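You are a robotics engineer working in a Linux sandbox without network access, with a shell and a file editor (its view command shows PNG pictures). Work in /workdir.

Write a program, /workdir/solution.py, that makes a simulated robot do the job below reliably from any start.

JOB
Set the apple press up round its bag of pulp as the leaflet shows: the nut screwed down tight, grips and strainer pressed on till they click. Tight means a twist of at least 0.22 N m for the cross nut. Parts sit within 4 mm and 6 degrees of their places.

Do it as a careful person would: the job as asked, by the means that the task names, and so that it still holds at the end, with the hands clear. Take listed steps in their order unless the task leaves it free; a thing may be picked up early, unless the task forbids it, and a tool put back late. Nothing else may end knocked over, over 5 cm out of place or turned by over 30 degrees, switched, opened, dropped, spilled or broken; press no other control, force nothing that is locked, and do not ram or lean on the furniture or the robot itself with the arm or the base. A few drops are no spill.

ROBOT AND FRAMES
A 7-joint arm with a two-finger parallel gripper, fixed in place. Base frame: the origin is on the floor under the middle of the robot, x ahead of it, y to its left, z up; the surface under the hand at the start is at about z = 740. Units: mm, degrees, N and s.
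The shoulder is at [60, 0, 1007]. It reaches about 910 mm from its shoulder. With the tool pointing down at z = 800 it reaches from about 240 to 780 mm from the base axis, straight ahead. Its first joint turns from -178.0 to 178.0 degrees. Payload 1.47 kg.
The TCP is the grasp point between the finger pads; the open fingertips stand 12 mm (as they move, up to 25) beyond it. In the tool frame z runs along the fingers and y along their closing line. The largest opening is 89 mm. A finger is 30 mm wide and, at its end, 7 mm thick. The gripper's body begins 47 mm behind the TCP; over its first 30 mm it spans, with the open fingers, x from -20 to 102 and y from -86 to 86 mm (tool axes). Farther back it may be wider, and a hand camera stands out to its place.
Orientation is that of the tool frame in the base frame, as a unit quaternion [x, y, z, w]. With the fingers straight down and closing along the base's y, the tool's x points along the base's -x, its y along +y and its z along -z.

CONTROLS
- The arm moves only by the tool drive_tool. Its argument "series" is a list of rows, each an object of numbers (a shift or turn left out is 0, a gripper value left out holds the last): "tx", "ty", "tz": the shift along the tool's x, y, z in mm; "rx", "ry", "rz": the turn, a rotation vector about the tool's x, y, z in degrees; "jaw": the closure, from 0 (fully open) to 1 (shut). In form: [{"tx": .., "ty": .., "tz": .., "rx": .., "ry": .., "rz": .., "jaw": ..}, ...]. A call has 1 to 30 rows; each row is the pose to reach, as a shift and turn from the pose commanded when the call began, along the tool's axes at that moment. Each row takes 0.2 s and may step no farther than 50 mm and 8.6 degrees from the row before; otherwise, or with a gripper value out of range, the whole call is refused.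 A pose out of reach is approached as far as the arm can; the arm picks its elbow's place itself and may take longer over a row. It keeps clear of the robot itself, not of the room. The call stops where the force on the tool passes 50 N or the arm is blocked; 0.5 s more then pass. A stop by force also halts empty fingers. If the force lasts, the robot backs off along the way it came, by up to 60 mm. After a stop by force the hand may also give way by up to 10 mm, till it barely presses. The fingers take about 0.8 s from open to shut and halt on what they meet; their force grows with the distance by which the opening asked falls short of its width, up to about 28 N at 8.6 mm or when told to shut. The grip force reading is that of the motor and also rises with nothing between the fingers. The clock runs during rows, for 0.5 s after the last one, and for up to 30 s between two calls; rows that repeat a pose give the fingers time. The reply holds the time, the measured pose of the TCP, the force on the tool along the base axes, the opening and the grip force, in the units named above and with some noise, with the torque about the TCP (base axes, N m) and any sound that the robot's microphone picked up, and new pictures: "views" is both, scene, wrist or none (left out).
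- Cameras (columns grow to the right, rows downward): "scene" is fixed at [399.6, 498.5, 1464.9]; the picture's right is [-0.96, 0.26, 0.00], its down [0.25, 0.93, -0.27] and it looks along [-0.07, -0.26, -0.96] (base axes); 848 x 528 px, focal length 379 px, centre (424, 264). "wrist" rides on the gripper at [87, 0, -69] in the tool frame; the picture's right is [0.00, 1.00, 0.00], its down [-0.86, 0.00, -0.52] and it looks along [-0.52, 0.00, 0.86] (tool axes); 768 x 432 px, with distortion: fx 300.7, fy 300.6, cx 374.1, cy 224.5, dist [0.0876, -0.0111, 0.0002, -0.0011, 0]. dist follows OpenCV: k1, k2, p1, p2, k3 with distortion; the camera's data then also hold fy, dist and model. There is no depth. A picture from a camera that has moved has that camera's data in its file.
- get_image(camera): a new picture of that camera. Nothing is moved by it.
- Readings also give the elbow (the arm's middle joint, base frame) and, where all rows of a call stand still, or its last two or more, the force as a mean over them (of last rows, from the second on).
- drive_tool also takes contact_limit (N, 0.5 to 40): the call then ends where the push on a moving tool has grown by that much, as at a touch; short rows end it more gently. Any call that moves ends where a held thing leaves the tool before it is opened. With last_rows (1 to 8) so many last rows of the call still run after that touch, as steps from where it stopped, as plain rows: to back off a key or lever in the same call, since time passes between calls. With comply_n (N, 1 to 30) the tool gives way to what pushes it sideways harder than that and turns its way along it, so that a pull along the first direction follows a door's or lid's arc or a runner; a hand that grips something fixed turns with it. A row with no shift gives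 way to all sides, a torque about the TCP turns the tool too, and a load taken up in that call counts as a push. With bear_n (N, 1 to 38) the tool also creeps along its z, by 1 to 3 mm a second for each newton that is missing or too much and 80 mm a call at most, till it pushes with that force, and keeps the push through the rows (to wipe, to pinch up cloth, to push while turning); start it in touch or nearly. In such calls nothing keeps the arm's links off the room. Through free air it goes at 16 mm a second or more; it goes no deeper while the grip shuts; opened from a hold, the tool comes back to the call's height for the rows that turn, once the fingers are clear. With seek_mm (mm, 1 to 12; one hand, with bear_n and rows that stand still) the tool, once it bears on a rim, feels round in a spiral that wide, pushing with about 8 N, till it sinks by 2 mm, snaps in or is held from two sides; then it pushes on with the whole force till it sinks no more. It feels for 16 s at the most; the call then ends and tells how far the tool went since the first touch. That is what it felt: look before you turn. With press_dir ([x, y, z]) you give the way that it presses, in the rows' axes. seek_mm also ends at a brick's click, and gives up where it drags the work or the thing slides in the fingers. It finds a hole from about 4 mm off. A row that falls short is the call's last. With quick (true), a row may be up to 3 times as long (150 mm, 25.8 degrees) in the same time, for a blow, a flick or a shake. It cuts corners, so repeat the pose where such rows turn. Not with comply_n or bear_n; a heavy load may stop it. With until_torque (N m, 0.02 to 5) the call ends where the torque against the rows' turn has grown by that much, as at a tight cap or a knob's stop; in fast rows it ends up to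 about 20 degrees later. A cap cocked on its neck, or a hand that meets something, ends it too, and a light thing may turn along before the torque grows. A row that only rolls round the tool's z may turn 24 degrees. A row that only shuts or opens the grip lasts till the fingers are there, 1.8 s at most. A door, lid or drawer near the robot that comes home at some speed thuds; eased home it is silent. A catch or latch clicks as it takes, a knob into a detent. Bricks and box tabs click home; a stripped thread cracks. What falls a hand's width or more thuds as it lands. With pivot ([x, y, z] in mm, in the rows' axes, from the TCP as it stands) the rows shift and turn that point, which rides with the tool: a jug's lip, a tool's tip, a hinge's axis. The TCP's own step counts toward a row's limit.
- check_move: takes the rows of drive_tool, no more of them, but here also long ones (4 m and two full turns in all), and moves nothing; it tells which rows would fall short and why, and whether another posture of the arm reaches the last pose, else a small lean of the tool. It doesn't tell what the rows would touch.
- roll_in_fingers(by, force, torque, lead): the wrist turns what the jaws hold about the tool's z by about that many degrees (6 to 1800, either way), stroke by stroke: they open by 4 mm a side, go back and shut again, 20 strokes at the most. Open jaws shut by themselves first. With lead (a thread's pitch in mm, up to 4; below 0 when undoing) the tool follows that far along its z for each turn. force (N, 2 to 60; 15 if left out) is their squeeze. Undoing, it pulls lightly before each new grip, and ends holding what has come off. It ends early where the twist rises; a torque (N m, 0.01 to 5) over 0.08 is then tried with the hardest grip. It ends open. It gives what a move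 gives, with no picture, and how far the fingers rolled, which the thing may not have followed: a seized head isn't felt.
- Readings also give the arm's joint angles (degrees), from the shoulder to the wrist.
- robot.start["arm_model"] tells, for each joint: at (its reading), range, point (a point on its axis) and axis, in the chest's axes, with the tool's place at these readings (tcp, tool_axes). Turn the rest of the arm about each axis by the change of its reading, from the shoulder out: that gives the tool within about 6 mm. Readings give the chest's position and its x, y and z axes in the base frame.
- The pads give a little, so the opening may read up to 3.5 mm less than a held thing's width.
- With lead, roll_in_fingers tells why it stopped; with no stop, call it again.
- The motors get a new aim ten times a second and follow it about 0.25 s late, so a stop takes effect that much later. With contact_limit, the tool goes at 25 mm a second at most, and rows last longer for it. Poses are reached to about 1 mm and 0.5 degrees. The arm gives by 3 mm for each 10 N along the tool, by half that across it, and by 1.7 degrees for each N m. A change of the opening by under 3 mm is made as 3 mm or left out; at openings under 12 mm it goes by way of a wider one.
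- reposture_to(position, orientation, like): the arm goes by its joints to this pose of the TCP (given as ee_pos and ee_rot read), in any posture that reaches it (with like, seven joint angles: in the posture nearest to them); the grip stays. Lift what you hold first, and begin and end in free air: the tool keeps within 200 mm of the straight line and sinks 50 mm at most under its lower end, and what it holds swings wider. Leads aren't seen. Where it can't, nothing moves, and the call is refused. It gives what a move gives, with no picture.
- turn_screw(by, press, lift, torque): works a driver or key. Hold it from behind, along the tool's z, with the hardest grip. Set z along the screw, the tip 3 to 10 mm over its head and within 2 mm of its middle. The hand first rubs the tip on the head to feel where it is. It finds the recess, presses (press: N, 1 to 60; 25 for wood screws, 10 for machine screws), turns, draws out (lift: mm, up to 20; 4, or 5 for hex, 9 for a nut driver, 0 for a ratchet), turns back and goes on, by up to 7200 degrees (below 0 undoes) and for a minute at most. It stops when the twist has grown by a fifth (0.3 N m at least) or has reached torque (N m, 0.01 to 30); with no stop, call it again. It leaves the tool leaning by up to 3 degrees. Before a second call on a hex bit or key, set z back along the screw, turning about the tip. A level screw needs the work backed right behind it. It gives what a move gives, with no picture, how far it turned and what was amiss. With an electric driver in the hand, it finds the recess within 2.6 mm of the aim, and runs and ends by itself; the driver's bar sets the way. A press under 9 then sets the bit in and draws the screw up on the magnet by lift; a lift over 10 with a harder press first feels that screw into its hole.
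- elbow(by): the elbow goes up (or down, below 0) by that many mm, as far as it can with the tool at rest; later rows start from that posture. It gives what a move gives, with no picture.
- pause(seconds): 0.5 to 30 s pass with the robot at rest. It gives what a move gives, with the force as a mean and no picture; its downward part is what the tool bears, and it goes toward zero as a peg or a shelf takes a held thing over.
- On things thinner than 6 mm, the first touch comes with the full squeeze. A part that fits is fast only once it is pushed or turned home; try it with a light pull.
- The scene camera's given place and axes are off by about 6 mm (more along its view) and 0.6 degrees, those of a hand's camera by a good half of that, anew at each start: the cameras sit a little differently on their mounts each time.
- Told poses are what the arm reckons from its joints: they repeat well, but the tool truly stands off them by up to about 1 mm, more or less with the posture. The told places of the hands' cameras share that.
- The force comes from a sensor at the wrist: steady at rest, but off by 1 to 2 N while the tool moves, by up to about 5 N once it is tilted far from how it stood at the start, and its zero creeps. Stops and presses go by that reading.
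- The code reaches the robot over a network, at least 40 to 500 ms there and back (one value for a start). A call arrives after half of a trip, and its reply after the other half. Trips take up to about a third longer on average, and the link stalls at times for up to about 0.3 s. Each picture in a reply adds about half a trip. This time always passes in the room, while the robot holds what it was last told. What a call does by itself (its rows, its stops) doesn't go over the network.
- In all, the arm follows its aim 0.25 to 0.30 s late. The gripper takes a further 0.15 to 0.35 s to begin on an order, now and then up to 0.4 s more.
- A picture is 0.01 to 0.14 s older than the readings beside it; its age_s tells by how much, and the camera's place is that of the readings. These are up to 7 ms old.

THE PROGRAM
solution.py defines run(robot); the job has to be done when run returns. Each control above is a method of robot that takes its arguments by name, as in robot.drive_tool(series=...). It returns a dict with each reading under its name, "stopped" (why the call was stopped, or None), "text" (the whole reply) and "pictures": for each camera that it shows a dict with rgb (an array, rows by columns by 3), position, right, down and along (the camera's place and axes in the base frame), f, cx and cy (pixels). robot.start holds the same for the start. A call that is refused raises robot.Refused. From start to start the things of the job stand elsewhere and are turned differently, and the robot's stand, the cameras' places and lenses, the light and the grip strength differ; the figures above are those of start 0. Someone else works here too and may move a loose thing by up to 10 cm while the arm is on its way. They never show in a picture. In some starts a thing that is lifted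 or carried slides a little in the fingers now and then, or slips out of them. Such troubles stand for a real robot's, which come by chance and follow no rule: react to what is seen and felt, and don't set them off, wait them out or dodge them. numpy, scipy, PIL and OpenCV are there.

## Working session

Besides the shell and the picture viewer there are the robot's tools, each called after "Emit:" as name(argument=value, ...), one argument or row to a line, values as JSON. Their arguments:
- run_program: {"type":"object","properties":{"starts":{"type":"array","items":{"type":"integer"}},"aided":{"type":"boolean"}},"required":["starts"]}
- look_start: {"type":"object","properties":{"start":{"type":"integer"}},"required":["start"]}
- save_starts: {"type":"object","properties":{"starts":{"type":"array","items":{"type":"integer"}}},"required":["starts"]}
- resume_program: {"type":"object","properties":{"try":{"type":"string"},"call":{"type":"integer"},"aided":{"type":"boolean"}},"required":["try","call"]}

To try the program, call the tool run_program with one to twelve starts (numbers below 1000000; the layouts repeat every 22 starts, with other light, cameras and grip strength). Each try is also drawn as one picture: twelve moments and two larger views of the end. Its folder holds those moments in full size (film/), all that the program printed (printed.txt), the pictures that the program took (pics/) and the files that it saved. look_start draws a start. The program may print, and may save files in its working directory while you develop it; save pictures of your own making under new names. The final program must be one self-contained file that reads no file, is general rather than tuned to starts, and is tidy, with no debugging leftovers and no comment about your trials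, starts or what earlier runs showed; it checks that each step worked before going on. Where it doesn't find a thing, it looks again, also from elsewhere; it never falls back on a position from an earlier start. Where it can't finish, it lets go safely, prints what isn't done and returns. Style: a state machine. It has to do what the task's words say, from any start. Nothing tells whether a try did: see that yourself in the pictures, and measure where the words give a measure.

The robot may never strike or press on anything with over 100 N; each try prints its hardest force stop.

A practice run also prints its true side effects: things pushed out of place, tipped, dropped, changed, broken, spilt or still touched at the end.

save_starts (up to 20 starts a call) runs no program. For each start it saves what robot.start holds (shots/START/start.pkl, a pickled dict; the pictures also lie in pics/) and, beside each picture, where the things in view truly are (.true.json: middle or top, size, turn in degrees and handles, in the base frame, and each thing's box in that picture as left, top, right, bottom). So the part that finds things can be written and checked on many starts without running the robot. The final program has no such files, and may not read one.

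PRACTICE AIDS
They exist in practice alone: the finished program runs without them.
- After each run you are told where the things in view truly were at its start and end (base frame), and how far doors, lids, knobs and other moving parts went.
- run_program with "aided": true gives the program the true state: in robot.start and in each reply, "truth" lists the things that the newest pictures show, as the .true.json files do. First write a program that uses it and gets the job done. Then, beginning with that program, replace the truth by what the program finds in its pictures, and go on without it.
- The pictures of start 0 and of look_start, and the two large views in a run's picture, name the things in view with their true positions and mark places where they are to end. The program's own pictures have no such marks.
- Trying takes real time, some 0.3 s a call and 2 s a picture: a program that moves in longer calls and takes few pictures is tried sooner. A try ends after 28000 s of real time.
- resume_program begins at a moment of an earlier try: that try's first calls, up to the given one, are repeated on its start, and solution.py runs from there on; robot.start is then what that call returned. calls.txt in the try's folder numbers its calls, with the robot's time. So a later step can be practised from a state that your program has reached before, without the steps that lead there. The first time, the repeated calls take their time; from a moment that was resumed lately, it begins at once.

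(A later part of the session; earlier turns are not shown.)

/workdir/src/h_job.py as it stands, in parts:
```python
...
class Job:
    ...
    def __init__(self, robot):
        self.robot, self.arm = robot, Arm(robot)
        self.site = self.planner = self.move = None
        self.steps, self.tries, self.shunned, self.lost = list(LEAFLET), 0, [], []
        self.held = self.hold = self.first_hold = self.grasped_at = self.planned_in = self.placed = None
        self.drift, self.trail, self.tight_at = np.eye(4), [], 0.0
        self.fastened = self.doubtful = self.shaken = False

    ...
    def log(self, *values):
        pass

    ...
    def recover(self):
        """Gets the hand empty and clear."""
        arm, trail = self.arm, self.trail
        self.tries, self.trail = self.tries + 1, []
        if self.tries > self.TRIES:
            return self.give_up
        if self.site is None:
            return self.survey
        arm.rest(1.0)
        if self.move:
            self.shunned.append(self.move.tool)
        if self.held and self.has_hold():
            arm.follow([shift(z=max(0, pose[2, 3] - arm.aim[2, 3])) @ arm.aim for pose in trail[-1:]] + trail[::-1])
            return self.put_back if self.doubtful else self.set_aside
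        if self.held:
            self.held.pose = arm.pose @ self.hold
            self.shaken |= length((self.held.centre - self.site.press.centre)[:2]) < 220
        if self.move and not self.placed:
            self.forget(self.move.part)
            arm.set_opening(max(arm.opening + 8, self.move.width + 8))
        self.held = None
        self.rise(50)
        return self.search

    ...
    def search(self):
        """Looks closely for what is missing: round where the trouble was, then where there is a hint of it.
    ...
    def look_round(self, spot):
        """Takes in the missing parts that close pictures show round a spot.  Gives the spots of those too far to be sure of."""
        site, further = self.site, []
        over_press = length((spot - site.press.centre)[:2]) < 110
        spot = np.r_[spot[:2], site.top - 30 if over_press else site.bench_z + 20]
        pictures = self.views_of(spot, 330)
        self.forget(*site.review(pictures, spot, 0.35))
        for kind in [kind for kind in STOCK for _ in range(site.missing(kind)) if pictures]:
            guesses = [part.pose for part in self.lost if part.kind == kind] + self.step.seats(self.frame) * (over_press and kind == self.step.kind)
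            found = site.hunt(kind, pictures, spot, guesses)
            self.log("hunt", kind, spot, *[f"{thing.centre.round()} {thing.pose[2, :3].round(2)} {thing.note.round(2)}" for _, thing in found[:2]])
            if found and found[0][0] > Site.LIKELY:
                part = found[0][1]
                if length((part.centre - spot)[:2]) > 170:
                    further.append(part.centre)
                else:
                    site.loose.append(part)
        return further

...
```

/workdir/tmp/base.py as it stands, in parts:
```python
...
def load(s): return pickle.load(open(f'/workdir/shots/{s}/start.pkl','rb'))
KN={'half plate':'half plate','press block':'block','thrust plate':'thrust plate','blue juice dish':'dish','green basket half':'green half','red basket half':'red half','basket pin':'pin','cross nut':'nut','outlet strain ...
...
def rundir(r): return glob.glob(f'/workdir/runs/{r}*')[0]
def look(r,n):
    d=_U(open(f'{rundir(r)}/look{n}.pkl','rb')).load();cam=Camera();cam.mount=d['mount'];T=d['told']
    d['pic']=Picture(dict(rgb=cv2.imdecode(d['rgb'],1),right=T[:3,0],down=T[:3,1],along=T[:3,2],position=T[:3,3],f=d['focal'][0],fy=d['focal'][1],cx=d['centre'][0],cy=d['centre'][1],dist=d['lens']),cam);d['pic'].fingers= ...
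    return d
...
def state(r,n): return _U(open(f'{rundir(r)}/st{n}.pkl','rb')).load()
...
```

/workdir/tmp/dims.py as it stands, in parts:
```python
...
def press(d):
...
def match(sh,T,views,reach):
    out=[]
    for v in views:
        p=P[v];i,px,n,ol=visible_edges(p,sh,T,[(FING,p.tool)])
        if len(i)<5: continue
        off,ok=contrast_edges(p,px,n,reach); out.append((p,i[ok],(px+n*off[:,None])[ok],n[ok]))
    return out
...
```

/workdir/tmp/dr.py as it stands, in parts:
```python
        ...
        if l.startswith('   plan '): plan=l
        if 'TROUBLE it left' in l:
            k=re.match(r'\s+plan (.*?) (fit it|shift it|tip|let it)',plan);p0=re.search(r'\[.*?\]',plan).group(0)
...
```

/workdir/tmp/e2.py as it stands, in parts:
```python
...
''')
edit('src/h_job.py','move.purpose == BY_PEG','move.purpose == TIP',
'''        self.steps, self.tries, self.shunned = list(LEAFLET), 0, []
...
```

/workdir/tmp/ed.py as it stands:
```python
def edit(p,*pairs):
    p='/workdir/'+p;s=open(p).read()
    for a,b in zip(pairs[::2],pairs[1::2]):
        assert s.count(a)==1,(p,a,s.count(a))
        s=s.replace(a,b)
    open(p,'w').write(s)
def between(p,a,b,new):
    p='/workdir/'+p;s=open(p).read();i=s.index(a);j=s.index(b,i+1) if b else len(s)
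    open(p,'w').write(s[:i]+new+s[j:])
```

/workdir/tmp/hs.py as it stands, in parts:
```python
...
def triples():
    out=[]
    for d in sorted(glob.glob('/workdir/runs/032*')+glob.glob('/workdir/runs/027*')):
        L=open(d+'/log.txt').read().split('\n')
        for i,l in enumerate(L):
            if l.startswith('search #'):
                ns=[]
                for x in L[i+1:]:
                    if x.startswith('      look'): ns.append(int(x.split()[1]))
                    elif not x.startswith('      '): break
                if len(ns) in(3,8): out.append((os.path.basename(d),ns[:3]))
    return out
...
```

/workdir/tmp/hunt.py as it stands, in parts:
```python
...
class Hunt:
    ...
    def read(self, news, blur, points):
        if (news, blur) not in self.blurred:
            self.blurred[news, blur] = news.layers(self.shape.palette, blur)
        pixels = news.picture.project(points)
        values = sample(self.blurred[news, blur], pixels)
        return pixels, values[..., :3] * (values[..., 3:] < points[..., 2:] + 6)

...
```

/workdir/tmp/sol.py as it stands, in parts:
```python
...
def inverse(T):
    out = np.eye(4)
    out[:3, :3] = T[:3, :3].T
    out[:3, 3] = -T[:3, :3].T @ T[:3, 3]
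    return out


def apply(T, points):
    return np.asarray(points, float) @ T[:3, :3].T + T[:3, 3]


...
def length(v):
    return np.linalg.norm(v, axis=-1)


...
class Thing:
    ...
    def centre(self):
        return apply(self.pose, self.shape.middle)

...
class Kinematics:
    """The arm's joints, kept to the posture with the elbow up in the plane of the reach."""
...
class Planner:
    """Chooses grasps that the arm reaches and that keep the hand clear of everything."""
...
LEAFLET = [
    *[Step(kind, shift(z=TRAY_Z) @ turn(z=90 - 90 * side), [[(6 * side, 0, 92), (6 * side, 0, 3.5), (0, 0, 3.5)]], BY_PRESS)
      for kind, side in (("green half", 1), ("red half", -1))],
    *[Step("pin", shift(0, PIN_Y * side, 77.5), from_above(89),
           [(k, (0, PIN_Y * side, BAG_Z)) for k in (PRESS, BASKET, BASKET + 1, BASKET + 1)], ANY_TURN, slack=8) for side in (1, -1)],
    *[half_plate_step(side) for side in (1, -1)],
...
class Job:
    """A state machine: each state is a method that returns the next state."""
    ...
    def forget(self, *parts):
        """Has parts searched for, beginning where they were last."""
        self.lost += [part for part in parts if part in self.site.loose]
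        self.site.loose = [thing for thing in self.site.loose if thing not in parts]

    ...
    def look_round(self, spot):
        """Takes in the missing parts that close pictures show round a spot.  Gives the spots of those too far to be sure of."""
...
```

Emit:
run_program(
  starts=[102,103,104,105,106,107,108,109,110,111,112,113],
  aided=true,
)

```text
start 102: the program ran to its end; ended at 434 s after 213 calls; force stops 0; side effects: none; picture: runs/033_start102/film.png
truly, at the start (base frame, mm): half plate middle [470.0, -210.0, 758.0], turned -82.0 degrees; half plate middle [590.0, -229.0, 758.0], turned -96.0 degrees; press block middle [353.0, -107.0, 752.0], turned 43.0 degrees; press block middle [317.0, -190.0, 752.0], turned -3.0 degrees; press block middle [323.0, -254.0, 752.0], turned -8.0 degrees; press block middle [328.0, -314.0, 752.0], turned 0.0 degrees; press block middle [405.0, -363.0, 752.0], turned 3.0 degrees; press block middle [308.0, -468.0, 752.0], turned 47.0 degrees; thrust plate middle [553.0, -459.0, 753.0], turned 92.0 degrees; blue juice dish middle [320.0, 226.0, 762.0], turned -101.0 degrees; green basket half middle [626.0, 263.0, 792.0], turned -59.0 degrees; red basket half middle [452.0, 241.0, 792.0], turned 85.0 degrees; basket pin middle [499.0, 433.0, 795.0], turned -90.0 degrees; basket pin middle [554.0, 433.0, 795.0], turned -90.0 degrees; cross nut middle [321.0, 451.0, 755.0], turned 117.0 degrees; outlet strainer middle [445.0, 433.0, 791.0], turned -90.0 degrees
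truly, at the end (base frame, mm): half plate middle [470.0, -210.0, 758.0], turned -82.0 degrees; half plate middle [590.0, -229.0, 758.0], turned -96.0 degrees; press block middle [353.0, -107.0, 752.0], turned 43.0 degrees; press block middle [317.0, -190.0, 752.0], turned -3.0 degrees; press block middle [323.0, -254.0, 752.0], turned -8.0 degrees; press block middle [328.0, -314.0, 752.0], turned 0.0 degrees; press block middle [405.0, -363.0, 752.0], turned 3.0 degrees; press block middle [308.0, -468.0, 752.0], turned 47.0 degrees; thrust plate middle [553.0, -459.0, 753.0], turned 92.0 degrees; blue juice dish middle [320.0, 226.0, 762.0], turned -101.0 degrees; green basket half middle [846.0, 241.0, 787.0], turned -97.0 degrees; red basket half middle [452.0, 241.0, 792.0], turned 85.0 degrees; basket pin middle [499.0, 433.0, 795.0], turned -90.0 degrees; basket pin middle [554.0, 433.0, 795.0], turned -90.0 degrees; cross nut middle [321.0, 451.0, 755.0], turned 117.0 degrees; outlet strainer middle [445.0, 433.0, 791.0], turned -90.0 degrees
green half: it left the fingers
green half: can't multiply sequence by non-int of type 'numpy.bool'
green half: can't multiply sequence by non-int of type 'numpy.bool'
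green half: can't multiply sequence by non-int of type 'numpy.bool'
green half: can't multiply sequence by non-int of type 'numpy.bool'
green half: can't multiply sequence by non-int of type 'numpy.bool'
green half: can't multiply sequence by non-int of type 'numpy.bool'
green half: can't multiply sequence by non-int of type 'numpy.bool'
green half: can't multiply sequence by non-int of type 'numpy.bool'
green half: can't multiply sequence by non-int of type 'numpy.bool'
Not done: green half, red half, pin, pin, half plate, half plate, block, block, block, block, block, block, thrust plate, nut, grip, grip, dish, strainer

start 103: the program ran to its end; ended at 1392 s after 487 calls; force stops 0; side effects: none; picture: runs/033_start103/film.png
truly, at the start (base frame, mm): half plate middle [514.0, -350.0, 758.0], turned -95.0 degrees; half plate middle [626.0, -352.0, 758.0], turned -77.0 degrees; press block middle [376.0, -239.0, 752.0], turned -2.0 degrees; press block middle [387.0, -293.0, 752.0], turned -2.0 degrees; press block middle [429.0, -418.0, 752.0], turned -94.0 degrees; press block middle [338.0, -559.0, 752.0], turned 107.0 degrees; press block middle [391.0, -171.0, 752.0], turned 19.0 degrees; press block middle [437.0, -584.0, 752.0], turned -68.0 degrees; thrust plate middle [625.0, -532.0, 753.0], turned 175.0 degrees; blue juice dish middle [373.0, 4.0, 762.0], turned -90.0 degrees; green basket half middle [675.0, 153.0, 792.0], turned 68.0 degrees; red basket half middle [502.0, 186.0, 792.0], turned 89.0 degrees; basket pin middle [549.0, 333.0, 795.0], turned -90.0 degrees; basket pin middle [604.0, 333.0, 795.0], turned -90.0 degrees; cross nut middle [334.0, 284.0, 755.0], turned 93.0 degrees; outlet strainer middle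 [495.0, 333.0, 791.0], turned -90.0 degrees
truly, at the end (base frame, mm): half plate middle [514.0, -350.0, 758.0], turned -95.0 degrees; half plate middle [626.0, -352.0, 758.0], turned -77.0 degrees; press block middle [376.0, -239.0, 752.0], turned -2.0 degrees; press block middle [387.0, -293.0, 752.0], turned -2.0 degrees; press block middle [429.0, -418.0, 752.0], turned -94.0 degrees; press block middle [338.0, -559.0, 752.0], turned 107.0 degrees; press block middle [391.0, -171.0, 752.0], turned 19.0 degrees; press block middle [437.0, -584.0, 752.0], turned -68.0 degrees; thrust plate middle [625.0, -532.0, 753.0], turned 175.0 degrees; blue juice dish middle [373.0, 4.0, 762.0], turned -90.0 degrees; green basket half middle [695.0, 356.0, 784.0], turned -107.0 degrees; red basket half middle [502.0, 187.0, 792.0], turned 89.0 degrees; basket pin middle [549.0, 333.0, 795.0], turned -90.0 degrees; basket pin middle [604.0, 333.0, 795.0], turned -90.0 degrees; cross nut middle [334.0, 284.0, 755.0], turned 93.0 degrees; outlet strainer middle [495.0, 333.0, 791.0], turned -90.0 degrees
green half: it left the fingers
green half: can't multiply sequence by non-int of type 'numpy.bool'
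green half: can't multiply sequence by non-int of type 'numpy.bool'
green half: can't multiply sequence by non-int of type 'numpy.bool'
green half: can't multiply sequence by non-int of type 'numpy.bool'
green half: can't multiply sequence by non-int of type 'numpy.bool'
green half: can't multiply sequence by non-int of type 'numpy.bool'
green half: can't multiply sequence by non-int of type 'numpy.bool'
green half: can't multiply sequence by non-int of type 'numpy.bool'
green half: can't multiply sequence by non-int of type 'numpy.bool'
Not done: green half, red half, pin, pin, half plate, half plate, block, block, block, block, block, block, thrust plate, nut, grip, grip, dish, strainer

start 104: the program ran to its end; ended at 491 s after 214 calls; force stops 0; side effects: none; picture: runs/033_start104/film.png
truly, at the start (base frame, mm): half plate middle [405.0, -168.0, 758.0], turned -98.0 degrees; half plate middle [534.0, -195.0, 758.0], turned -96.0 degrees; press block middle [267.0, 74.0, 752.0], turned -37.0 degrees; press block middle [270.0, -126.0, 752.0], turned -4.0 degrees; press block middle [337.0, -457.0, 752.0], turned 170.0 degrees; press block middle [272.0, -42.0, 752.0], turned -164.0 degrees; press block middle [290.0, -264.0, 752.0], turned -136.0 degrees; press block middle [251.0, -368.0, 752.0], turned -151.0 degrees; thrust plate middle [492.0, -350.0, 753.0], turned -83.0 degrees; blue juice dish middle [272.0, 258.0, 762.0], turned -18.0 degrees; green basket half middle [626.0, 292.0, 792.0], turned 101.0 degrees; red basket half middle [394.0, 259.0, 792.0], turned 83.0 degrees; basket pin middle [449.0, 483.0, 795.0], turned -90.0 degrees; basket pin middle [504.0, 483.0, 795.0], turned -90.0 degrees; cross nut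 middle [307.0, 465.0, 755.0], turned 60.0 degrees; outlet strainer middle [395.0, 483.0, 791.0], turned -90.0 degrees
truly, at the end (base frame, mm): half plate middle [405.0, -168.0, 758.0], turned -98.0 degrees; half plate middle [534.0, -195.0, 758.0], turned -96.0 degrees; press block middle [267.0, 74.0, 752.0], turned -37.0 degrees; press block middle [270.0, -126.0, 752.0], turned -4.0 degrees; press block middle [337.0, -457.0, 752.0], turned 170.0 degrees; press block middle [272.0, -42.0, 752.0], turned -164.0 degrees; press block middle [290.0, -264.0, 752.0], turned -136.0 degrees; press block middle [251.0, -368.0, 752.0], turned -151.0 degrees; thrust plate middle [492.0, -350.0, 753.0], turned -83.0 degrees; blue juice dish middle [272.0, 258.0, 762.0], turned -18.0 degrees; green basket half middle [523.0, 246.0, 787.0], turned 148.0 degrees; red basket half middle [391.0, 265.0, 792.0], turned 92.0 degrees; basket pin middle [449.0, 483.0, 795.0], turned -90.0 degrees; basket pin middle [504.0, 483.0, 795.0], turned -90.0 degrees; cross nut middle [307.0, 465.0, 755.0], turned 60.0 degrees; outlet strainer middle [395.0, 483.0, 791.0], turned -90.0 degrees
green half: it left the fingers
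green half: can't multiply sequence by non-int of type 'numpy.bool'
green half: can't multiply sequence by non-int of type 'numpy.bool'
green half: can't multiply sequence by non-int of type 'numpy.bool'
green half: can't multiply sequence by non-int of type 'numpy.bool'
green half: can't multiply sequence by non-int of type 'numpy.bool'
green half: can't multiply sequence by non-int of type 'numpy.bool'
green half: can't multiply sequence by non-int of type 'numpy.bool'
green half: can't multiply sequence by non-int of type 'numpy.bool'
green half: can't multiply sequence by non-int of type 'numpy.bool'
Not done: green half, red half, pin, pin, half plate, half plate, block, block, block, block, block, block, thrust plate, nut, grip, grip, dish, strainer

start 105: the program ran to its end; ended at 1019 s after 356 calls; force stops 0; side effects: none; picture: runs/033_start105/film.png
truly, at the start (base frame, mm): half plate middle [420.0, -220.0, 758.0], turned -88.0 degrees; half plate middle [549.0, -230.0, 758.0], turned -83.0 degrees; press block middle [259.0, 92.0, 752.0], turned 56.0 degrees; press block middle [304.0, -155.0, 752.0], turned -1.0 degrees; press block middle [299.0, -215.0, 752.0], turned 7.0 degrees; press block middle [352.0, -411.0, 752.0], turned 102.0 degrees; press block middle [247.0, -350.0, 752.0], turned -52.0 degrees; press block middle [245.0, -497.0, 752.0], turned -94.0 degrees; thrust plate middle [513.0, -400.0, 753.0], turned -85.0 degrees; blue juice dish middle [309.0, 227.0, 762.0], turned 9.0 degrees; green basket half middle [689.0, 379.0, 792.0], turned 59.0 degrees; red basket half middle [471.0, 272.0, 792.0], turned 89.0 degrees; basket pin middle [449.0, 433.0, 795.0], turned -90.0 degrees; basket pin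 middle [504.0, 433.0, 795.0], turned -90.0 degrees; cross nut middle [403.0, 504.0, 755.0], turned 170.0 degrees; outlet strainer middle [395.0, 433.0, 791.0], turned -90.0 degrees
truly, at the end (base frame, mm): half plate middle [420.0, -220.0, 758.0], turned -88.0 degrees; half plate middle [549.0, -230.0, 758.0], turned -83.0 degrees; press block middle [259.0, 92.0, 752.0], turned 56.0 degrees; press block middle [304.0, -155.0, 752.0], turned -1.0 degrees; press block middle [299.0, -215.0, 752.0], turned 7.0 degrees; press block middle [352.0, -411.0, 752.0], turned 102.0 degrees; press block middle [247.0, -350.0, 752.0], turned -52.0 degrees; press block middle [245.0, -497.0, 752.0], turned -94.0 degrees; thrust plate middle [513.0, -400.0, 753.0], turned -85.0 degrees; blue juice dish middle [309.0, 227.0, 762.0], turned 9.0 degrees; green basket half middle [733.0, -17.0, 787.0], turned -126.0 degrees; red basket half middle [471.0, 272.0, 792.0], turned 89.0 degrees; basket pin middle [449.0, 433.0, 795.0], turned -90.0 degrees; basket pin middle [504.0, 433.0, 795.0], turned -90.0 degrees; cross nut middle [403.0, 504.0, 755.0], turned 170.0 degrees; outlet strainer middle [395.0, 433.0, 791.0], turned -90.0 degrees
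green half: it left the fingers
green half: can't multiply sequence by non-int of type 'numpy.bool'
green half: can't multiply sequence by non-int of type 'numpy.bool'
green half: can't multiply sequence by non-int of type 'numpy.bool'
green half: can't multiply sequence by non-int of type 'numpy.bool'
green half: can't multiply sequence by non-int of type 'numpy.bool'
green half: can't multiply sequence by non-int of type 'numpy.bool'
green half: can't multiply sequence by non-int of type 'numpy.bool'
green half: can't multiply sequence by non-int of type 'numpy.bool'
green half: can't multiply sequence by non-int of type 'numpy.bool'
Not done: green half, red half, pin, pin, half plate, half plate, block, block, block, block, block, block, thrust plate, nut, grip, grip, dish, strainer

start 106: the program ran to its end; ended at 413 s after 213 calls; force stops 0; side effects: none; picture: runs/033_start106/film.png
truly, at the start (base frame, mm): half plate middle [401.0, -245.0, 758.0], turned -91.0 degrees; half plate middle [511.0, -261.0, 758.0], turned -91.0 degrees; press block middle [259.0, -183.0, 752.0], turned 22.0 degrees; press block middle [272.0, -253.0, 752.0], turned -9.0 degrees; press block middle [313.0, -448.0, 752.0], turned 176.0 degrees; press block middle [275.0, -338.0, 752.0], turned -28.0 degrees; press block middle [295.0, -407.0, 752.0], turned 0.0 degrees; press block middle [280.0, -540.0, 752.0], turned -169.0 degrees; thrust plate middle [474.0, -521.0, 753.0], turned -178.0 degrees; blue juice dish middle [286.0, 92.0, 762.0], turned 75.0 degrees; green basket half middle [649.0, 181.0, 792.0], turned -82.0 degrees; red basket half middle [461.0, 174.0, 792.0], turned 62.0 degrees; basket pin middle [449.0, 383.0, 795.0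], turned -90.0 degrees; basket pin middle [504.0, 383.0, 795.0], turned -90.0 degrees; cross nut middle [247.0, 255.0, 755.0], turned -81.0 degrees; outlet strainer middle [395.0, 383.0, 791.0], turned -90.0 degrees
truly, at the end (base frame, mm): half plate middle [401.0, -245.0, 758.0], turned -91.0 degrees; half plate middle [511.0, -261.0, 758.0], turned -91.0 degrees; press block middle [259.0, -183.0, 752.0], turned 22.0 degrees; press block middle [272.0, -253.0, 752.0], turned -9.0 degrees; press block middle [313.0, -448.0, 752.0], turned 176.0 degrees; press block middle [275.0, -338.0, 752.0], turned -28.0 degrees; press block middle [295.0, -407.0, 752.0], turned 0.0 degrees; press block middle [280.0, -540.0, 752.0], turned -169.0 degrees; thrust plate middle [474.0, -521.0, 753.0], turned -178.0 degrees; blue juice dish middle [286.0, 92.0, 762.0], turned 75.0 degrees; green basket half middle [798.0, 109.0, 787.0], turned 163.0 degrees; red basket half middle [462.0, 177.0, 792.0], turned 64.0 degrees; basket pin middle [449.0, 383.0, 795.0], turned -90.0 degrees; basket pin middle [504.0, 383.0, 795.0], turned -90.0 degrees; cross nut middle [247.0, 255.0, 755.0], turned -81.0 degrees; outlet strainer middle [395.0, 383.0, 791.0], turned -90.0 degrees
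green half: it left the fingers
green half: can't multiply sequence by non-int of type 'numpy.bool'
green half: can't multiply sequence by non-int of type 'numpy.bool'
green half: can't multiply sequence by non-int of type 'numpy.bool'
green half: can't multiply sequence by non-int of type 'numpy.bool'
green half: can't multiply sequence by non-int of type 'numpy.bool'
green half: can't multiply sequence by non-int of type 'numpy.bool'
green half: can't multiply sequence by non-int of type 'numpy.bool'
green half: can't multiply sequence by non-int of type 'numpy.bool'
green half: can't multiply sequence by non-int of type 'numpy.bool'
Not done: green half, red half, pin, pin, half plate, half plate, block, block, block, block, block, block, thrust plate, nut, grip, grip, dish, strainer

start 107: the program ran to its end; ended at 426 s after 213 calls; force stops 0; side effects: none; picture: runs/033_start107/film.png
truly, at the start (base frame, mm): half plate middle [190.0, -496.0, 758.0], turned -140.0 degrees; half plate middle [311.0, -548.0, 758.0], turned -115.0 degrees; press block middle [234.0, -183.0, 752.0], turned 59.0 degrees; press block middle [153.0, -325.0, 752.0], turned -63.0 degrees; press block middle [117.0, -396.0, 752.0], turned -43.0 degrees; press block middle [74.0, -434.0, 752.0], turned -54.0 degrees; press block middle [22.0, -485.0, 752.0], turned -53.0 degrees; press block middle [-90.0, -518.0, 752.0], turned 43.0 degrees; thrust plate middle [138.0, -693.0, 753.0], turned -109.0 degrees; blue juice dish middle [553.0, -188.0, 762.0], turned -53.0 degrees; green basket half middle [732.0, -227.0, 792.0], turned 64.0 degrees; red basket half middle [728.0, 83.0, 792.0], turned -44.0 degrees; basket pin middle [694.0, -11.0,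 795.0], turned -135.0 degrees; basket pin middle [733.0, -49.0, 795.0], turned -135.0 degrees; cross nut middle [474.0, -65.0, 755.0], turned 5.0 degrees; outlet strainer middle [656.0, 27.0, 791.0], turned -135.0 degrees
truly, at the end (base frame, mm): half plate middle [190.0, -496.0, 758.0], turned -140.0 degrees; half plate middle [311.0, -548.0, 758.0], turned -115.0 degrees; press block middle [234.0, -183.0, 752.0], turned 59.0 degrees; press block middle [153.0, -325.0, 752.0], turned -63.0 degrees; press block middle [117.0, -396.0, 752.0], turned -43.0 degrees; press block middle [74.0, -434.0, 752.0], turned -54.0 degrees; press block middle [22.0, -485.0, 752.0], turned -53.0 degrees; press block middle [-90.0, -518.0, 752.0], turned 43.0 degrees; thrust plate middle [138.0, -693.0, 753.0], turned -109.0 degrees; blue juice dish middle [553.0, -188.0, 762.0], turned -53.0 degrees; green basket half middle [843.0, -50.0, 796.0], turned 13.0 degrees; red basket half middle [716.0, 101.0, 792.0], turned -53.0 degrees; basket pin middle [694.0, -11.0, 795.0], turned -135.0 degrees; basket pin middle [733.0, -49.0, 795.0], turned 67.0 degrees; cross nut middle [474.0, -65.0, 755.0], turned 5.0 degrees; outlet strainer middle [656.0, 27.0, 791.0], turned -135.0 degrees
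green half: it left the fingers
green half: can't multiply sequence by non-int of type 'numpy.bool'
green half: can't multiply sequence by non-int of type 'numpy.bool'
green half: can't multiply sequence by non-int of type 'numpy.bool'
green half: can't multiply sequence by non-int of type 'numpy.bool'
green half: can't multiply sequence by non-int of type 'numpy.bool'
green half: can't multiply sequence by non-int of type 'numpy.bool'
green half: can't multiply sequence by non-int of type 'numpy.bool'
green half: can't multiply sequence by non-int of type 'numpy.bool'
green half: can't multiply sequence by non-int of type 'numpy.bool'
Not done: green half, red half, pin, pin, half plate, half plate, block, block, block, block, block, block, thrust plate, nut, grip, grip, dish, strainer

start 108: the program ran to its end; ended at 414 s after 212 calls; force stops 0; side effects: none; picture: runs/033_start108/film.png
truly, at the start (base frame, mm): half plate middle [481.0, -112.0, 758.0], turned -98.0 degrees; half plate middle [604.0, -157.0, 758.0], turned -100.0 degrees; press block middle [351.0, -60.0, 752.0], turned 142.0 degrees; press block middle [307.0, 228.0, 752.0], turned 101.0 degrees; press block middle [334.0, -182.0, 752.0], turned 4.0 degrees; press block middle [388.0, -423.0, 752.0], turned 60.0 degrees; press block middle [360.0, -246.0, 752.0], turned 14.0 degrees; press block middle [340.0, -302.0, 752.0], turned -4.0 degrees; thrust plate middle [576.0, -392.0, 753.0], turned -15.0 degrees; blue juice dish middle [318.0, 363.0, 762.0], turned 110.0 degrees; green basket half middle [740.0, 290.0, 792.0], turned -168.0 degrees; red basket half middle [466.0, 352.0, 792.0], turned 74.0 degrees; basket pin middle [499.0, 533.0, 795.0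], turned -90.0 degrees; basket pin middle [554.0, 533.0, 795.0], turned -90.0 degrees; cross nut middle [340.0, 513.0, 755.0], turned -96.0 degrees; outlet strainer middle [445.0, 533.0, 791.0], turned -90.0 degrees
truly, at the end (base frame, mm): half plate middle [481.0, -112.0, 758.0], turned -98.0 degrees; half plate middle [604.0, -157.0, 758.0], turned -100.0 degrees; press block middle [351.0, -60.0, 752.0], turned 142.0 degrees; press block middle [307.0, 228.0, 752.0], turned 101.0 degrees; press block middle [334.0, -182.0, 752.0], turned 4.0 degrees; press block middle [388.0, -423.0, 752.0], turned 60.0 degrees; press block middle [360.0, -246.0, 752.0], turned 14.0 degrees; press block middle [340.0, -302.0, 752.0], turned -4.0 degrees; thrust plate middle [576.0, -392.0, 753.0], turned -15.0 degrees; blue juice dish middle [318.0, 363.0, 762.0], turned 110.0 degrees; green basket half middle [780.0, 509.0, 787.0], turned 154.0 degrees; red basket half middle [466.0, 352.0, 792.0], turned 74.0 degrees; basket pin middle [499.0, 533.0, 795.0], turned -90.0 degrees; basket pin middle [554.0, 533.0, 795.0], turned -90.0 degrees; cross nut middle [340.0, 513.0, 755.0], turned -96.0 degrees; outlet strainer middle [445.0, 533.0, 791.0], turned -90.0 degrees
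green half: it left the fingers
green half: can't multiply sequence by non-int of type 'numpy.bool'
green half: can't multiply sequence by non-int of type 'numpy.bool'
green half: can't multiply sequence by non-int of type 'numpy.bool'
green half: can't multiply sequence by non-int of type 'numpy.bool'
green half: can't multiply sequence by non-int of type 'numpy.bool'
green half: can't multiply sequence by non-int of type 'numpy.bool'
green half: can't multiply sequence by non-int of type 'numpy.bool'
green half: can't multiply sequence by non-int of type 'numpy.bool'
green half: can't multiply sequence by non-int of type 'numpy.bool'
Not done: green half, red half, pin, pin, half plate, half plate, block, block, block, block, block, block, thrust plate, nut, grip, grip, dish, strainer

start 109: the program ran to its end; ended at 929 s after 356 calls; force stops 0; side effects: none; picture: runs/033_start109/film.png
truly, at the start (base frame, mm): half plate middle [485.0, -194.0, 758.0], turned -96.0 degrees; half plate middle [597.0, -163.0, 758.0], turned -83.0 degrees; press block middle [344.0, -80.0, 752.0], turned -1.0 degrees; press block middle [312.0, -174.0, 752.0], turned -132.0 degrees; press block middle [295.0, 25.0, 752.0], turned -81.0 degrees; press block middle [361.0, -275.0, 752.0], turned 2.0 degrees; press block middle [386.0, -339.0, 752.0], turned 180.0 degrees; press block middle [469.0, -437.0, 752.0], turned 98.0 degrees; thrust plate middle [584.0, -424.0, 753.0], turned -177.0 degrees; blue juice dish middle [324.0, 217.0, 762.0], turned 21.0 degrees; green basket half middle [587.0, 295.0, 792.0], turned -77.0 degrees; red basket half middle [443.0, 339.0, 792.0], turned 85.0 degrees; basket pin middle [499.0, 483.0, 795.0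], turned -90.0 degrees; basket pin middle [554.0, 483.0, 795.0], turned -90.0 degrees; cross nut middle [297.0, 464.0, 755.0], turned -103.0 degrees; outlet strainer middle [445.0, 483.0, 791.0], turned -90.0 degrees
truly, at the end (base frame, mm): half plate middle [485.0, -194.0, 758.0], turned -96.0 degrees; half plate middle [597.0, -163.0, 758.0], turned -83.0 degrees; press block middle [344.0, -80.0, 752.0], turned -1.0 degrees; press block middle [312.0, -174.0, 752.0], turned -132.0 degrees; press block middle [295.0, 25.0, 752.0], turned -81.0 degrees; press block middle [361.0, -275.0, 752.0], turned 2.0 degrees; press block middle [386.0, -339.0, 752.0], turned 180.0 degrees; press block middle [469.0, -437.0, 752.0], turned 98.0 degrees; thrust plate middle [584.0, -424.0, 753.0], turned -177.0 degrees; blue juice dish middle [324.0, 217.0, 762.0], turned 21.0 degrees; green basket half middle [761.0, 120.0, 787.0], turned -152.0 degrees; red basket half middle [443.0, 339.0, 792.0], turned 85.0 degrees; basket pin middle [499.0, 483.0, 795.0], turned -90.0 degrees; basket pin middle [554.0, 483.0, 795.0], turned -90.0 degrees; cross nut middle [297.0, 464.0, 755.0], turned -103.0 degrees; outlet strainer middle [445.0, 483.0, 791.0], turned -90.0 degrees
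green half: it left the fingers
green half: can't multiply sequence by non-int of type 'numpy.bool'
green half: can't multiply sequence by non-int of type 'numpy.bool'
green half: can't multiply sequence by non-int of type 'numpy.bool'
green half: can't multiply sequence by non-int of type 'numpy.bool'
green half: can't multiply sequence by non-int of type 'numpy.bool'
green half: can't multiply sequence by non-int of type 'numpy.bool'
green half: can't multiply sequence by non-int of type 'numpy.bool'
green half: can't multiply sequence by non-int of type 'numpy.bool'
green half: can't multiply sequence by non-int of type 'numpy.bool'
Not done: green half, red half, pin, pin, half plate, half plate, block, block, block, block, block, block, thrust plate, nut, grip, grip, dish, strainer

start 110: the program ran to its end; ended at 472 s after 212 calls; force stops 0; side effects: none; picture: runs/033_start110/film.png
truly, at the start (base frame, mm): half plate middle [560.0, 166.0, 758.0], turned -46.0 degrees; half plate middle [661.0, 284.0, 758.0], turned -40.0 degrees; press block middle [625.0, -126.0, 752.0], turned -44.0 degrees; press block middle [406.0, 147.0, 752.0], turned 43.0 degrees; press block middle [455.0, 83.0, 752.0], turned 26.0 degrees; press block middle [506.0, 27.0, 752.0], turned 60.0 degrees; press block middle [569.0, -12.0, 752.0], turned 39.0 degrees; press block middle [653.0, -59.0, 752.0], turned -41.0 degrees; thrust plate middle [784.0, 105.0, 753.0], turned 94.0 degrees; blue juice dish middle [199.0, 344.0, 762.0], turned 48.0 degrees; green basket half middle [584.0, 580.0, 792.0], turned 68.0 degrees; red basket half middle [232.0, 512.0, 792.0], turned 116.0 degrees; basket pin middle [117.0, 659.0, 795.0], turned -45.0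 degrees; basket pin middle [156.0, 698.0, 795.0], turned -45.0 degrees; cross nut middle [10.0, 684.0, 755.0], turned 72.0 degrees; outlet strainer middle [79.0, 621.0, 791.0], turned -45.0 degrees
truly, at the end (base frame, mm): half plate middle [560.0, 166.0, 758.0], turned -46.0 degrees; half plate middle [661.0, 284.0, 758.0], turned -40.0 degrees; press block middle [625.0, -126.0, 752.0], turned -44.0 degrees; press block middle [455.0, 83.0, 752.0], turned 26.0 degrees; press block middle [506.0, 27.0, 752.0], turned 60.0 degrees; press block middle [569.0, -12.0, 752.0], turned 39.0 degrees; press block middle [653.0, -59.0, 752.0], turned -41.0 degrees; thrust plate middle [784.0, 105.0, 753.0], turned 94.0 degrees; blue juice dish middle [199.0, 344.0, 762.0], turned 48.0 degrees; green basket half middle [147.0, 806.0, 792.0], turned -126.0 degrees; red basket half middle [216.0, 517.0, 792.0], turned 144.0 degrees; basket pin middle [120.0, 659.0, 795.0], turned -45.0 degrees; basket pin middle [155.0, 698.0, 795.0], turned -45.0 degrees; cross nut middle [11.0, 684.0, 755.0], turned 76.0 degrees; outlet strainer middle [79.0, 621.0, 791.0], turned -45.0 degrees; yellow grip middle [667.0, 45.0, 752.0], turned 85.0 degrees
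green half: it left the fingers
green half: can't multiply sequence by non-int of type 'numpy.bool'
green half: can't multiply sequence by non-int of type 'numpy.bool'
green half: can't multiply sequence by non-int of type 'numpy.bool'
green half: can't multiply sequence by non-int of type 'numpy.bool'
green half: can't multiply sequence by non-int of type 'numpy.bool'
green half: can't multiply sequence by non-int of type 'numpy.bool'
green half: can't multiply sequence by non-int of type 'numpy.bool'
green half: can't multiply sequence by non-int of type 'numpy.bool'
green half: can't multiply sequence by non-int of type 'numpy.bool'
Not done: green half, red half, pin, pin, half plate, half plate, block, block, block, block, block, block, thrust plate, nut, grip, grip, dish, strainer

start 111: the program ran to its end; ended at 456 s after 213 calls; force stops 0; side effects: none; picture: runs/033_start111/film.png
truly, at the start (base frame, mm): half plate middle [590.0, 162.0, 758.0], turned -43.0 degrees; half plate middle [692.0, 266.0, 758.0], turned -42.0 degrees; press block middle [363.0, 145.0, 752.0], turned -84.0 degrees; press block middle [448.0, 96.0, 752.0], turned 51.0 degrees; press block middle [472.0, 50.0, 752.0], turned 51.0 degrees; press block middle [517.0, 25.0, 752.0], turned 51.0 degrees; press block middle [560.0, -5.0, 752.0], turned 40.0 degrees; press block middle [668.0, -136.0, 752.0], turned -43.0 degrees; thrust plate middle [789.0, 37.0, 753.0], turned -111.0 degrees; blue juice dish middle [284.0, 309.0, 762.0], turned -36.0 degrees; green basket half middle [324.0, 617.0, 792.0], turned -23.0 degrees; red basket half middle [199.0, 534.0, 792.0], turned 135.0 degrees; basket pin middle [117.0, 659.0, 795.0], turned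 -45.0 degrees; basket pin middle [156.0, 698.0, 795.0], turned -45.0 degrees; cross nut middle [66.0, 437.0, 755.0], turned -35.0 degrees; outlet strainer middle [79.0, 621.0, 791.0], turned -45.0 degrees
truly, at the end (base frame, mm): half plate middle [590.0, 162.0, 758.0], turned -43.0 degrees; half plate middle [692.0, 266.0, 758.0], turned -42.0 degrees; press block middle [363.0, 145.0, 752.0], turned -84.0 degrees; press block middle [448.0, 96.0, 752.0], turned 51.0 degrees; press block middle [472.0, 50.0, 752.0], turned 51.0 degrees; press block middle [517.0, 25.0, 752.0], turned 51.0 degrees; press block middle [560.0, -5.0, 752.0], turned 40.0 degrees; press block middle [668.0, -136.0, 752.0], turned -43.0 degrees; thrust plate middle [789.0, 37.0, 753.0], turned -111.0 degrees; blue juice dish middle [284.0, 309.0, 762.0], turned -36.0 degrees; green basket half middle [254.0, 582.0, 787.0], turned 6.0 degrees; red basket half middle [199.0, 545.0, 792.0], turned 146.0 degrees; basket pin middle [117.0, 659.0, 795.0], turned -45.0 degrees; basket pin middle [156.0, 698.0, 795.0], turned -45.0 degrees; cross nut middle [66.0, 437.0, 755.0], turned -35.0 degrees; outlet strainer middle [79.0, 621.0, 791.0], turned -45.0 degrees
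green half: it left the fingers
green half: can't multiply sequence by non-int of type 'numpy.bool'
green half: can't multiply sequence by non-int of type 'numpy.bool'
green half: can't multiply sequence by non-int of type 'numpy.bool'
green half: can't multiply sequence by non-int of type 'numpy.bool'
green half: can't multiply sequence by non-int of type 'numpy.bool'
green half: can't multiply sequence by non-int of type 'numpy.bool'
green half: can't multiply sequence by non-int of type 'numpy.bool'
green half: can't multiply sequence by non-int of type 'numpy.bool'
green half: can't multiply sequence by non-int of type 'numpy.bool'
Not done: green half, red half, pin, pin, half plate, half plate, block, block, block, block, block, block, thrust plate, nut, grip, grip, dish, strainer

start 112: the program ran to its end; ended at 1030 s after 357 calls; force stops 0; side effects: none; picture: runs/033_start112/film.png
truly, at the start (base frame, mm): half plate middle [474.0, -255.0, 758.0], turned -78.0 degrees; half plate middle [593.0, -278.0, 758.0], turned -78.0 degrees; press block middle [263.0, -519.0, 752.0], turned 81.0 degrees; press block middle [327.0, -103.0, 752.0], turned 121.0 degrees; press block middle [341.0, -239.0, 752.0], turned -80.0 degrees; press block middle [336.0, -361.0, 752.0], turned -2.0 degrees; press block middle [365.0, -424.0, 752.0], turned 178.0 degrees; press block middle [402.0, -568.0, 752.0], turned -70.0 degrees; thrust plate middle [524.0, -461.0, 753.0], turned 129.0 degrees; blue juice dish middle [614.0, 263.0, 762.0], turned 95.0 degrees; green basket half middle [690.0, 107.0, 792.0], turned -167.0 degrees; red basket half middle [393.0, 182.0, 792.0], turned 142.0 degrees; basket pin middle [499.0, 383.0,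 795.0], turned -90.0 degrees; basket pin middle [554.0, 383.0, 795.0], turned -90.0 degrees; cross nut middle [335.0, 379.0, 755.0], turned 37.0 degrees; outlet strainer middle [445.0, 383.0, 791.0], turned -90.0 degrees
truly, at the end (base frame, mm): half plate middle [474.0, -255.0, 758.0], turned -78.0 degrees; half plate middle [593.0, -278.0, 758.0], turned -78.0 degrees; press block middle [263.0, -519.0, 752.0], turned 81.0 degrees; press block middle [327.0, -103.0, 752.0], turned 121.0 degrees; press block middle [341.0, -239.0, 752.0], turned -80.0 degrees; press block middle [336.0, -361.0, 752.0], turned -2.0 degrees; press block middle [365.0, -424.0, 752.0], turned 178.0 degrees; press block middle [402.0, -568.0, 752.0], turned -70.0 degrees; thrust plate middle [524.0, -461.0, 753.0], turned 129.0 degrees; blue juice dish middle [614.0, 263.0, 762.0], turned 95.0 degrees; green basket half middle [800.0, 263.0, 787.0], turned -100.0 degrees; red basket half middle [393.0, 182.0, 792.0], turned 142.0 degrees; basket pin middle [499.0, 383.0, 795.0], turned -90.0 degrees; basket pin middle [554.0, 383.0, 795.0], turned -90.0 degrees; cross nut middle [335.0, 379.0, 755.0], turned 37.0 degrees; outlet strainer middle [445.0, 383.0, 791.0], turned -90.0 degrees
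green half: it left the fingers
green half: can't multiply sequence by non-int of type 'numpy.bool'
green half: can't multiply sequence by non-int of type 'numpy.bool'
green half: can't multiply sequence by non-int of type 'numpy.bool'
green half: can't multiply sequence by non-int of type 'numpy.bool'
green half: can't multiply sequence by non-int of type 'numpy.bool'
green half: can't multiply sequence by non-int of type 'numpy.bool'
green half: can't multiply sequence by non-int of type 'numpy.bool'
green half: can't multiply sequence by non-int of type 'numpy.bool'
green half: can't multiply sequence by non-int of type 'numpy.bool'
Not done: green half, red half, pin, pin, half plate, half plate, block, block, block, block, block, block, thrust plate, nut, grip, grip, dish, strainer

start 113: the program ran to its end; ended at 449 s after 212 calls; force stops 0; side effects: none; picture: runs/033_start113/film.png
truly, at the start (base frame, mm): half plate middle [488.0, 240.0, 758.0], turned -47.0 degrees; half plate middle [607.0, 301.0, 758.0], turned -49.0 degrees; press block middle [320.0, 211.0, 752.0], turned 52.0 degrees; press block middle [374.0, 181.0, 752.0], turned 43.0 degrees; press block middle [427.0, 117.0, 752.0], turned 35.0 degrees; press block middle [305.0, 275.0, 752.0], turned 40.0 degrees; press block middle [476.0, 51.0, 752.0], turned 43.0 degrees; press block middle [538.0, 8.0, 752.0], turned -106.0 degrees; thrust plate middle [648.0, 118.0, 753.0], turned 132.0 degrees; blue juice dish middle [145.0, 363.0, 762.0], turned 16.0 degrees; green basket half middle [257.0, 737.0, 792.0], turned -34.0 degrees; red basket half middle [135.0, 571.0, 792.0], turned 125.0 degrees; basket pin middle [46.0, 730.0, 795.0], turned -45.0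 degrees; basket pin middle [85.0, 769.0, 795.0], turned -45.0 degrees; cross nut middle [-34.0, 540.0, 760.0], turned -49.0 degrees; outlet strainer middle [9.0, 692.0, 791.0], turned -45.0 degrees
truly, at the end (base frame, mm): half plate middle [607.0, 301.0, 758.0], turned -49.0 degrees; thrust plate middle [648.0, 118.0, 753.0], turned 132.0 degrees; blue juice dish middle [145.0, 363.0, 762.0], turned 16.0 degrees; green basket half middle [296.0, 790.0, 784.0], turned 29.0 degrees; red basket half middle [135.0, 571.0, 792.0], turned 125.0 degrees; basket pin middle [46.0, 730.0, 795.0], turned -45.0 degrees; basket pin middle [85.0, 769.0, 795.0], turned -45.0 degrees; cross nut middle [-34.0, 540.0, 760.0], turned -49.0 degrees; outlet strainer middle [9.0, 692.0, 791.0], turned -45.0 degrees; yellow grip middle [653.0, -53.0, 752.0], turned 130.0 degrees; yellow grip middle [781.0, 84.0, 752.0], turned 169.0 degrees
green half: it left the fingers
green half: can't multiply sequence by non-int of type 'numpy.bool'
green half: can't multiply sequence by non-int of type 'numpy.bool'
green half: can't multiply sequence by non-int of type 'numpy.bool'
green half: can't multiply sequence by non-int of type 'numpy.bool'
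green half: can't multiply sequence by non-int of type 'numpy.bool'
green half: can't multiply sequence by non-int of type 'numpy.bool'
green half: can't multiply sequence by non-int of type 'numpy.bool'
green half: can't multiply sequence by non-int of type 'numpy.bool'
green half: can't multiply sequence by non-int of type 'numpy.bool'
Not done: green half, red half, pin, pin, half plate, half plate, block, block, block, block, block, block, thrust plate, nut, grip, grip, dish, strainer
```

```bash
cd /workdir/tmp; python3 - <<'EOF'
from ed import *
edit('src/h_job.py','over_press = length((spot - site.press.centre)[:2]) < 110','over_press = bool(length((spot - site.press.centre)[:2]) < 110)',
'self.shaken |= length((self.held.centre - self.site.press.centre)[:2]) < 220','self.shaken |= bool(length((self.held.centre - self.site.press.centre)[:2]) < 220)')
from base import *
import re
for d in sorted(glob.glob('/workdir/runs/02[67]*')+glob.glob('/workdir/runs/032*')):
    if not os.path.exists(d+'/log.txt'): continue
    L=open(d+'/log.txt').read().split('\n')
    for i,l in enumerate(L):
        if 'TROUBLE it left' in l:
            n=int(re.search(r'#(\d+)',L[i+1]).group(1));prev=[x for x in L[:i] if re.match(r'[a-z_]+ #',x)][-1]
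            try: s=state(os.path.basename(d),f'{n}r')
            except Exception as e: print(d,n,'no state');continue
            g=s['d']['grasped_at'];a=s['aim']
            print(os.path.basename(d),n,prev,L[i+1],s['d']['held'].kind,'rise %.0f side %.0f'%(a[2,3]-g[2,3],length((a-g)[:2,3])),'to press %.0f'%length((a[:2,3]-s['d']['site'].press.centre[:2])))
EOF
```

```text
/workdir/runs/027_start73 194 no state
/workdir/runs/027_start73 266 no state
/workdir/runs/027_start78 228 no state
/workdir/runs/027_start79 554 no state
/workdir/runs/027_start80 567 no state
/workdir/runs/027_start84 69 no state
/workdir/runs/027_start86 124 no state
/workdir/runs/027_start86 304 no state
032_start73 42 lift #40 t103 w507 recover #42 t106 w511 green half rise 118 side 1 to press 215
032_start78 72 carry #71 t168 w605 recover #72 t173 w610 red half rise 343 side 0 to press 292
032_start78 219 carry #216 t506 w1177 recover #219 t514 w1187 half plate rise 237 side 311 to press 93
032_start78 245 carry #242 t568 w1260 recover #245 t576 w1268 half plate rise 244 side 253 to press 93
032_start78 289 carry #286 t662 w1392 recover #289 t671 w1401 half plate rise 243 side 204 to press 93
032_start79 108 carry #106 t240 w739 recover #108 t246 w745 pin rise 337 side 284 to press 153
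032_start86 249 lift #247 t564 w1186 recover #249 t568 w1190 block rise 116 side 0 to press 313
032_start86 524 carry #523 t1185 w1884 recover #524 t1187 w1886 grip rise 371 side 1 to press 372
032_start86 590 carry #588 t1322 w2019 recover #590 t1328 w2024 dish rise 398 side 137 to press 182
032_start89 72 carry #71 t166 w604 recover #72 t170 w608 red half rise 343 side 0 to press 295
032_start90 291 carry #290 t751 w1370 recover #291 t754 w1373 block rise 262 side 43 to press 515
032_start90 360 lift #358 t924 w1567 recover #360 t928 w1571 thrust plate rise 91 side 1 to press 410
032_start90 503 lift #501 t1317 w1946 recover #503 t1322 w1950 grip rise 118 side 1 to press 526
032_start92 153 lift #151 t350 w922 recover #153 t354 w925 half plate rise 92 side 1 to press 245
032_start92 273 lift #271 t619 w1272 recover #273 t623 w1276 block rise 118 side 1 to press 211
032_start93 218 lift #216 t505 w1156 recover #218 t508 w1159 block rise 85 side 0 to press 556
032_start93 521 lift #519 t1188 w1979 recover #521 t1191 w1982 grip rise 118 side 2 to press 479
032_start94 289 lift #287 t707 w1353 recover #289 t710 w1356 block rise 51 side 1 to press 336
032_start94 365 lift #363 t885 w1569 recover #365 t889 w1574 block rise 118 side 1 to press 211
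```

```bash
cd /workdir/tmp; grep -h -A12 INJECT ../runs/033_start103/log.txt | head -30; cat > ts.py <<'EOF'
from base import *
import re
class FakeArm:
    def __init__(s,K): s.kinematics=K
def job_at(r,n,ns):
    s=state(r,n);j=Job.__new__(Job);j.__dict__.update(s['d']);j.steps=list(LEAFLET[len(LEAFLET)-s['left']:])
    K=Kinematics(load(int(r.split('start')[1])%22));j.arm=FakeArm(K);j.planner=Planner(j.site,K)
    ds=[look(r,k) for k in ns];j.views_of=lambda *a:[d['pic'] for d in ds];j.sweep=j.views_of
    j.log=lambda *v:print('  ',*v,flush=True);return j,ds
if __name__=='__main__':
  for r in sys.argv[1:]:
    L=open(rundir(r)+'/log.txt').read().split('\n');i=[k for k,l in enumerate(L) if l.startswith('search #')][0]
    n=re.search(r'#(\d+)',[l for l in L[:i] if l.startswith('recover')][-1]).group(1);ns=[]
    for x in L[i+1:]:
        if x.startswith('      look'): ns.append(int(x.split()[1]))
        elif not x.startswith('      '): break
    j,ds=job_at(r,n+'r',ns);part=j.held;part.pose=state(r,n+'r')['aim']@j.hold;j.forget(part);j.held=None
    tr=[t for d in ds for t in d['truth'] if KN.get(t['name'])==part.kind]
    print(r,ns,'drop at',part.centre,'true',tr and (tr[-1]['centre'],tr[-1]['tilt'],tr[-1]['foot_top_z'],'in',len(tr)),flush=True)
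    further=j.look_round(part.centre)
    if further: j.look_round(further[0])
    ps=[p for p in j.site.loose if p.kind==part.kind]
    if ps:
        from tq import sim
        print('   R %.0f'%length((ps[0].centre-j.arm.kinematics.shoulder)[:2]),apply(inverse(j.site.press.pose),ps[0].centre),sim(j.site,j.arm.kinematics,j.step,ps[0],4),flush=True)
EOF
export OMP_NUM_THREADS=1; nohup python3 ts.py 033_start10{2,3,4,5,6,7} > o1.txt 2>&1 &
nohup python3 ts.py 033_start1{08,09,10,11,12,13} > o2.txt 2>&1 &
sleep 560; cat o1.txt o2.txt
```

```text
   INJECT green half f=0.89 at [515.1 -61.7 1082.2]
   TROUBLE it left the fingers
recover #49 t123 w362
      drive_tool.out of reach, approached as far as the arm can: row 3 (row 3: the arm is stretched; short by 5.0 mm and 0.0 degrees)
search #52 t128 w366
      look 55
      look 59
      look 63
      look 67
   hunt green half [554.1 -60.7 859.4] [671. 313. 790.] [-1.   -0.05  0.04] [2.3100e+01 3.0000e-01 4.5318e+02 3.0000e-01 2.1200e+00 2.0000e-02] [671. 315. 790.] [-1.   -0.05  0.04] [2.1210e+01 3.0000e-01 4.4925e+02 3.1000e-01 2.1000e+00 0.0000e+00]
      look 72
      look 75
      look 78
033_start102 [55, 59, 63, 67] drop at [ 549.66  129.11 1136.07] true ([846.0, 241.0, 787.0], 90, [740.0, 834.0], 'in', 4)
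   hunt green half [549.66 129.11 758.49] [846. 242. 786.] [-1. -0. -0.] [ 470.99    0.75 1122.85    0.55    0.1     0.  ] [846. 242. 786.] [-1. -0. -0.] [ 470.77    0.75 1121.44    0.55    0.11    0.  ]
   hunt green half [846.   241.66 758.49] [846. 242. 786.] [-1. -0. -0.] [ 470.58    0.75 1121.14    0.55    0.1     0.  ] [846. 242. 786.] [-1. -0. -0.] [ 470.22    0.75 1122.01    0.55    0.09    0.  ]
   R 822 [310.81 243.1   47.11]  shi4(t116)>1 tip5>0 fit1
033_start103 [55, 59, 63, 67] drop at [ 554.53  -61.1  1134.55] true ([695.0, 356.0, 784.0], 81, [730.0, 839.0], 'in', 4)
   hunt green half [554.53 -61.1  859.35] [669. 295. 817.] [-0.33  0.44  0.84] [ 15.62   0.28 337.57   0.31   0.15   0.02] [663. 288. 817.] [-0.33  0.44  0.84] [ 14.38   0.27 371.66   0.35   0.05   0.  ]
033_start104 [56, 60, 64, 68] drop at [ 596.78  208.83 1136.44] true ([523.0, 246.0, 787.0], 90, [740.0, 834.0], 'in', 4)
   hunt green half [596.78 208.83 759.65] [523. 245. 786.] [-1.  0.  0.] [1679.55    0.65 2282.75    1.56   -1.02    0.  ] [523. 245. 786.] [-1.  0.  0.] [1677.47    0.65 2282.56    1.56   -1.04    0.  ]
   R 524 [ 38.76 197.54  45.97]  shi2(t77)>1 shi8>0 fit6
033_start105 [54, 58, 62, 66] drop at [ 543.43   13.66 1131.93] true ([733.0, -17.0, 787.0], 90, [740.0, 834.0], 'in', 4)
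   hunt green half [543.43  13.66 858.93] [734. -17. 786.] [-1. -0. -0.] [2804.64    0.77 2523.02    1.68    0.25    0.  ] [734. -17. 786.] [-1. -0. -0.] [2803.21    0.77 2522.19    1.68    0.25    0.  ]
033_start108 [54, 58, 62, 66] drop at [ 619.86  225.87 1137.14] true ([780.0, 509.0, 787.0], 90, [740.0, 834.0], 'in', 4)
   hunt green half [619.86 225.87 759.67] [799. 500. 792.] [-0.85 -0.53 -0.01] [ 489.05    0.6  1235.89    0.91   -0.71    0.  ] [799. 500. 792.] [-0.85 -0.53 -0.01] [ 488.79    0.6  1235.31    0.91   -0.72    0.  ]
Traceback (most recent call last):
  File "/workdir/tmp/ts.py", line 21, in <module>
    if further: j.look_round(further[0])
                ~~~~~~~~~~~~^^^^^^^^^^^^
  File "/workdir/tmp/sol.py", line 2355, in look_round
    found = site.hunt(kind, pictures, spot, guesses)
  File "/workdir/tmp/sol.py", line 1068, in hunt
    *hunt.improved(hunt.scattered([*np.maximum(low, -170), TRAY_Z], [*np.minimum(high, 130), 320]), 10, False)]))
                   ~~~~~~~~~~~~~~^^^^^^^^^^^^^^^^^^^^^^^^^^^^^^^^^^^^^^^^^^^^^^^^^^^^^^^^^^^^^^^^^
  File "/workdir/tmp/sol.py", line 834, in scattered
    spots = apply(self.bench, random.uniform(low, high, (800, 500, 3)))
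                              ~~~~~~~~~~~~~~^^^^^^^^^^^^^^^^^^^^^^^^^^
  File "numpy/random/_generator.pyx", line 1112, in numpy.random._generator.Generator.uniform
  File "numpy/random/_common.pyx", line 619, in numpy.random._common.cont
  File "numpy/random/_common.pyx", line 524, in numpy.random._common.cont_broadcast_2
  File "numpy/random/_common.pyx", line 387, in numpy.random._common.check_array_constraint
ValueError: high - low < 0
```

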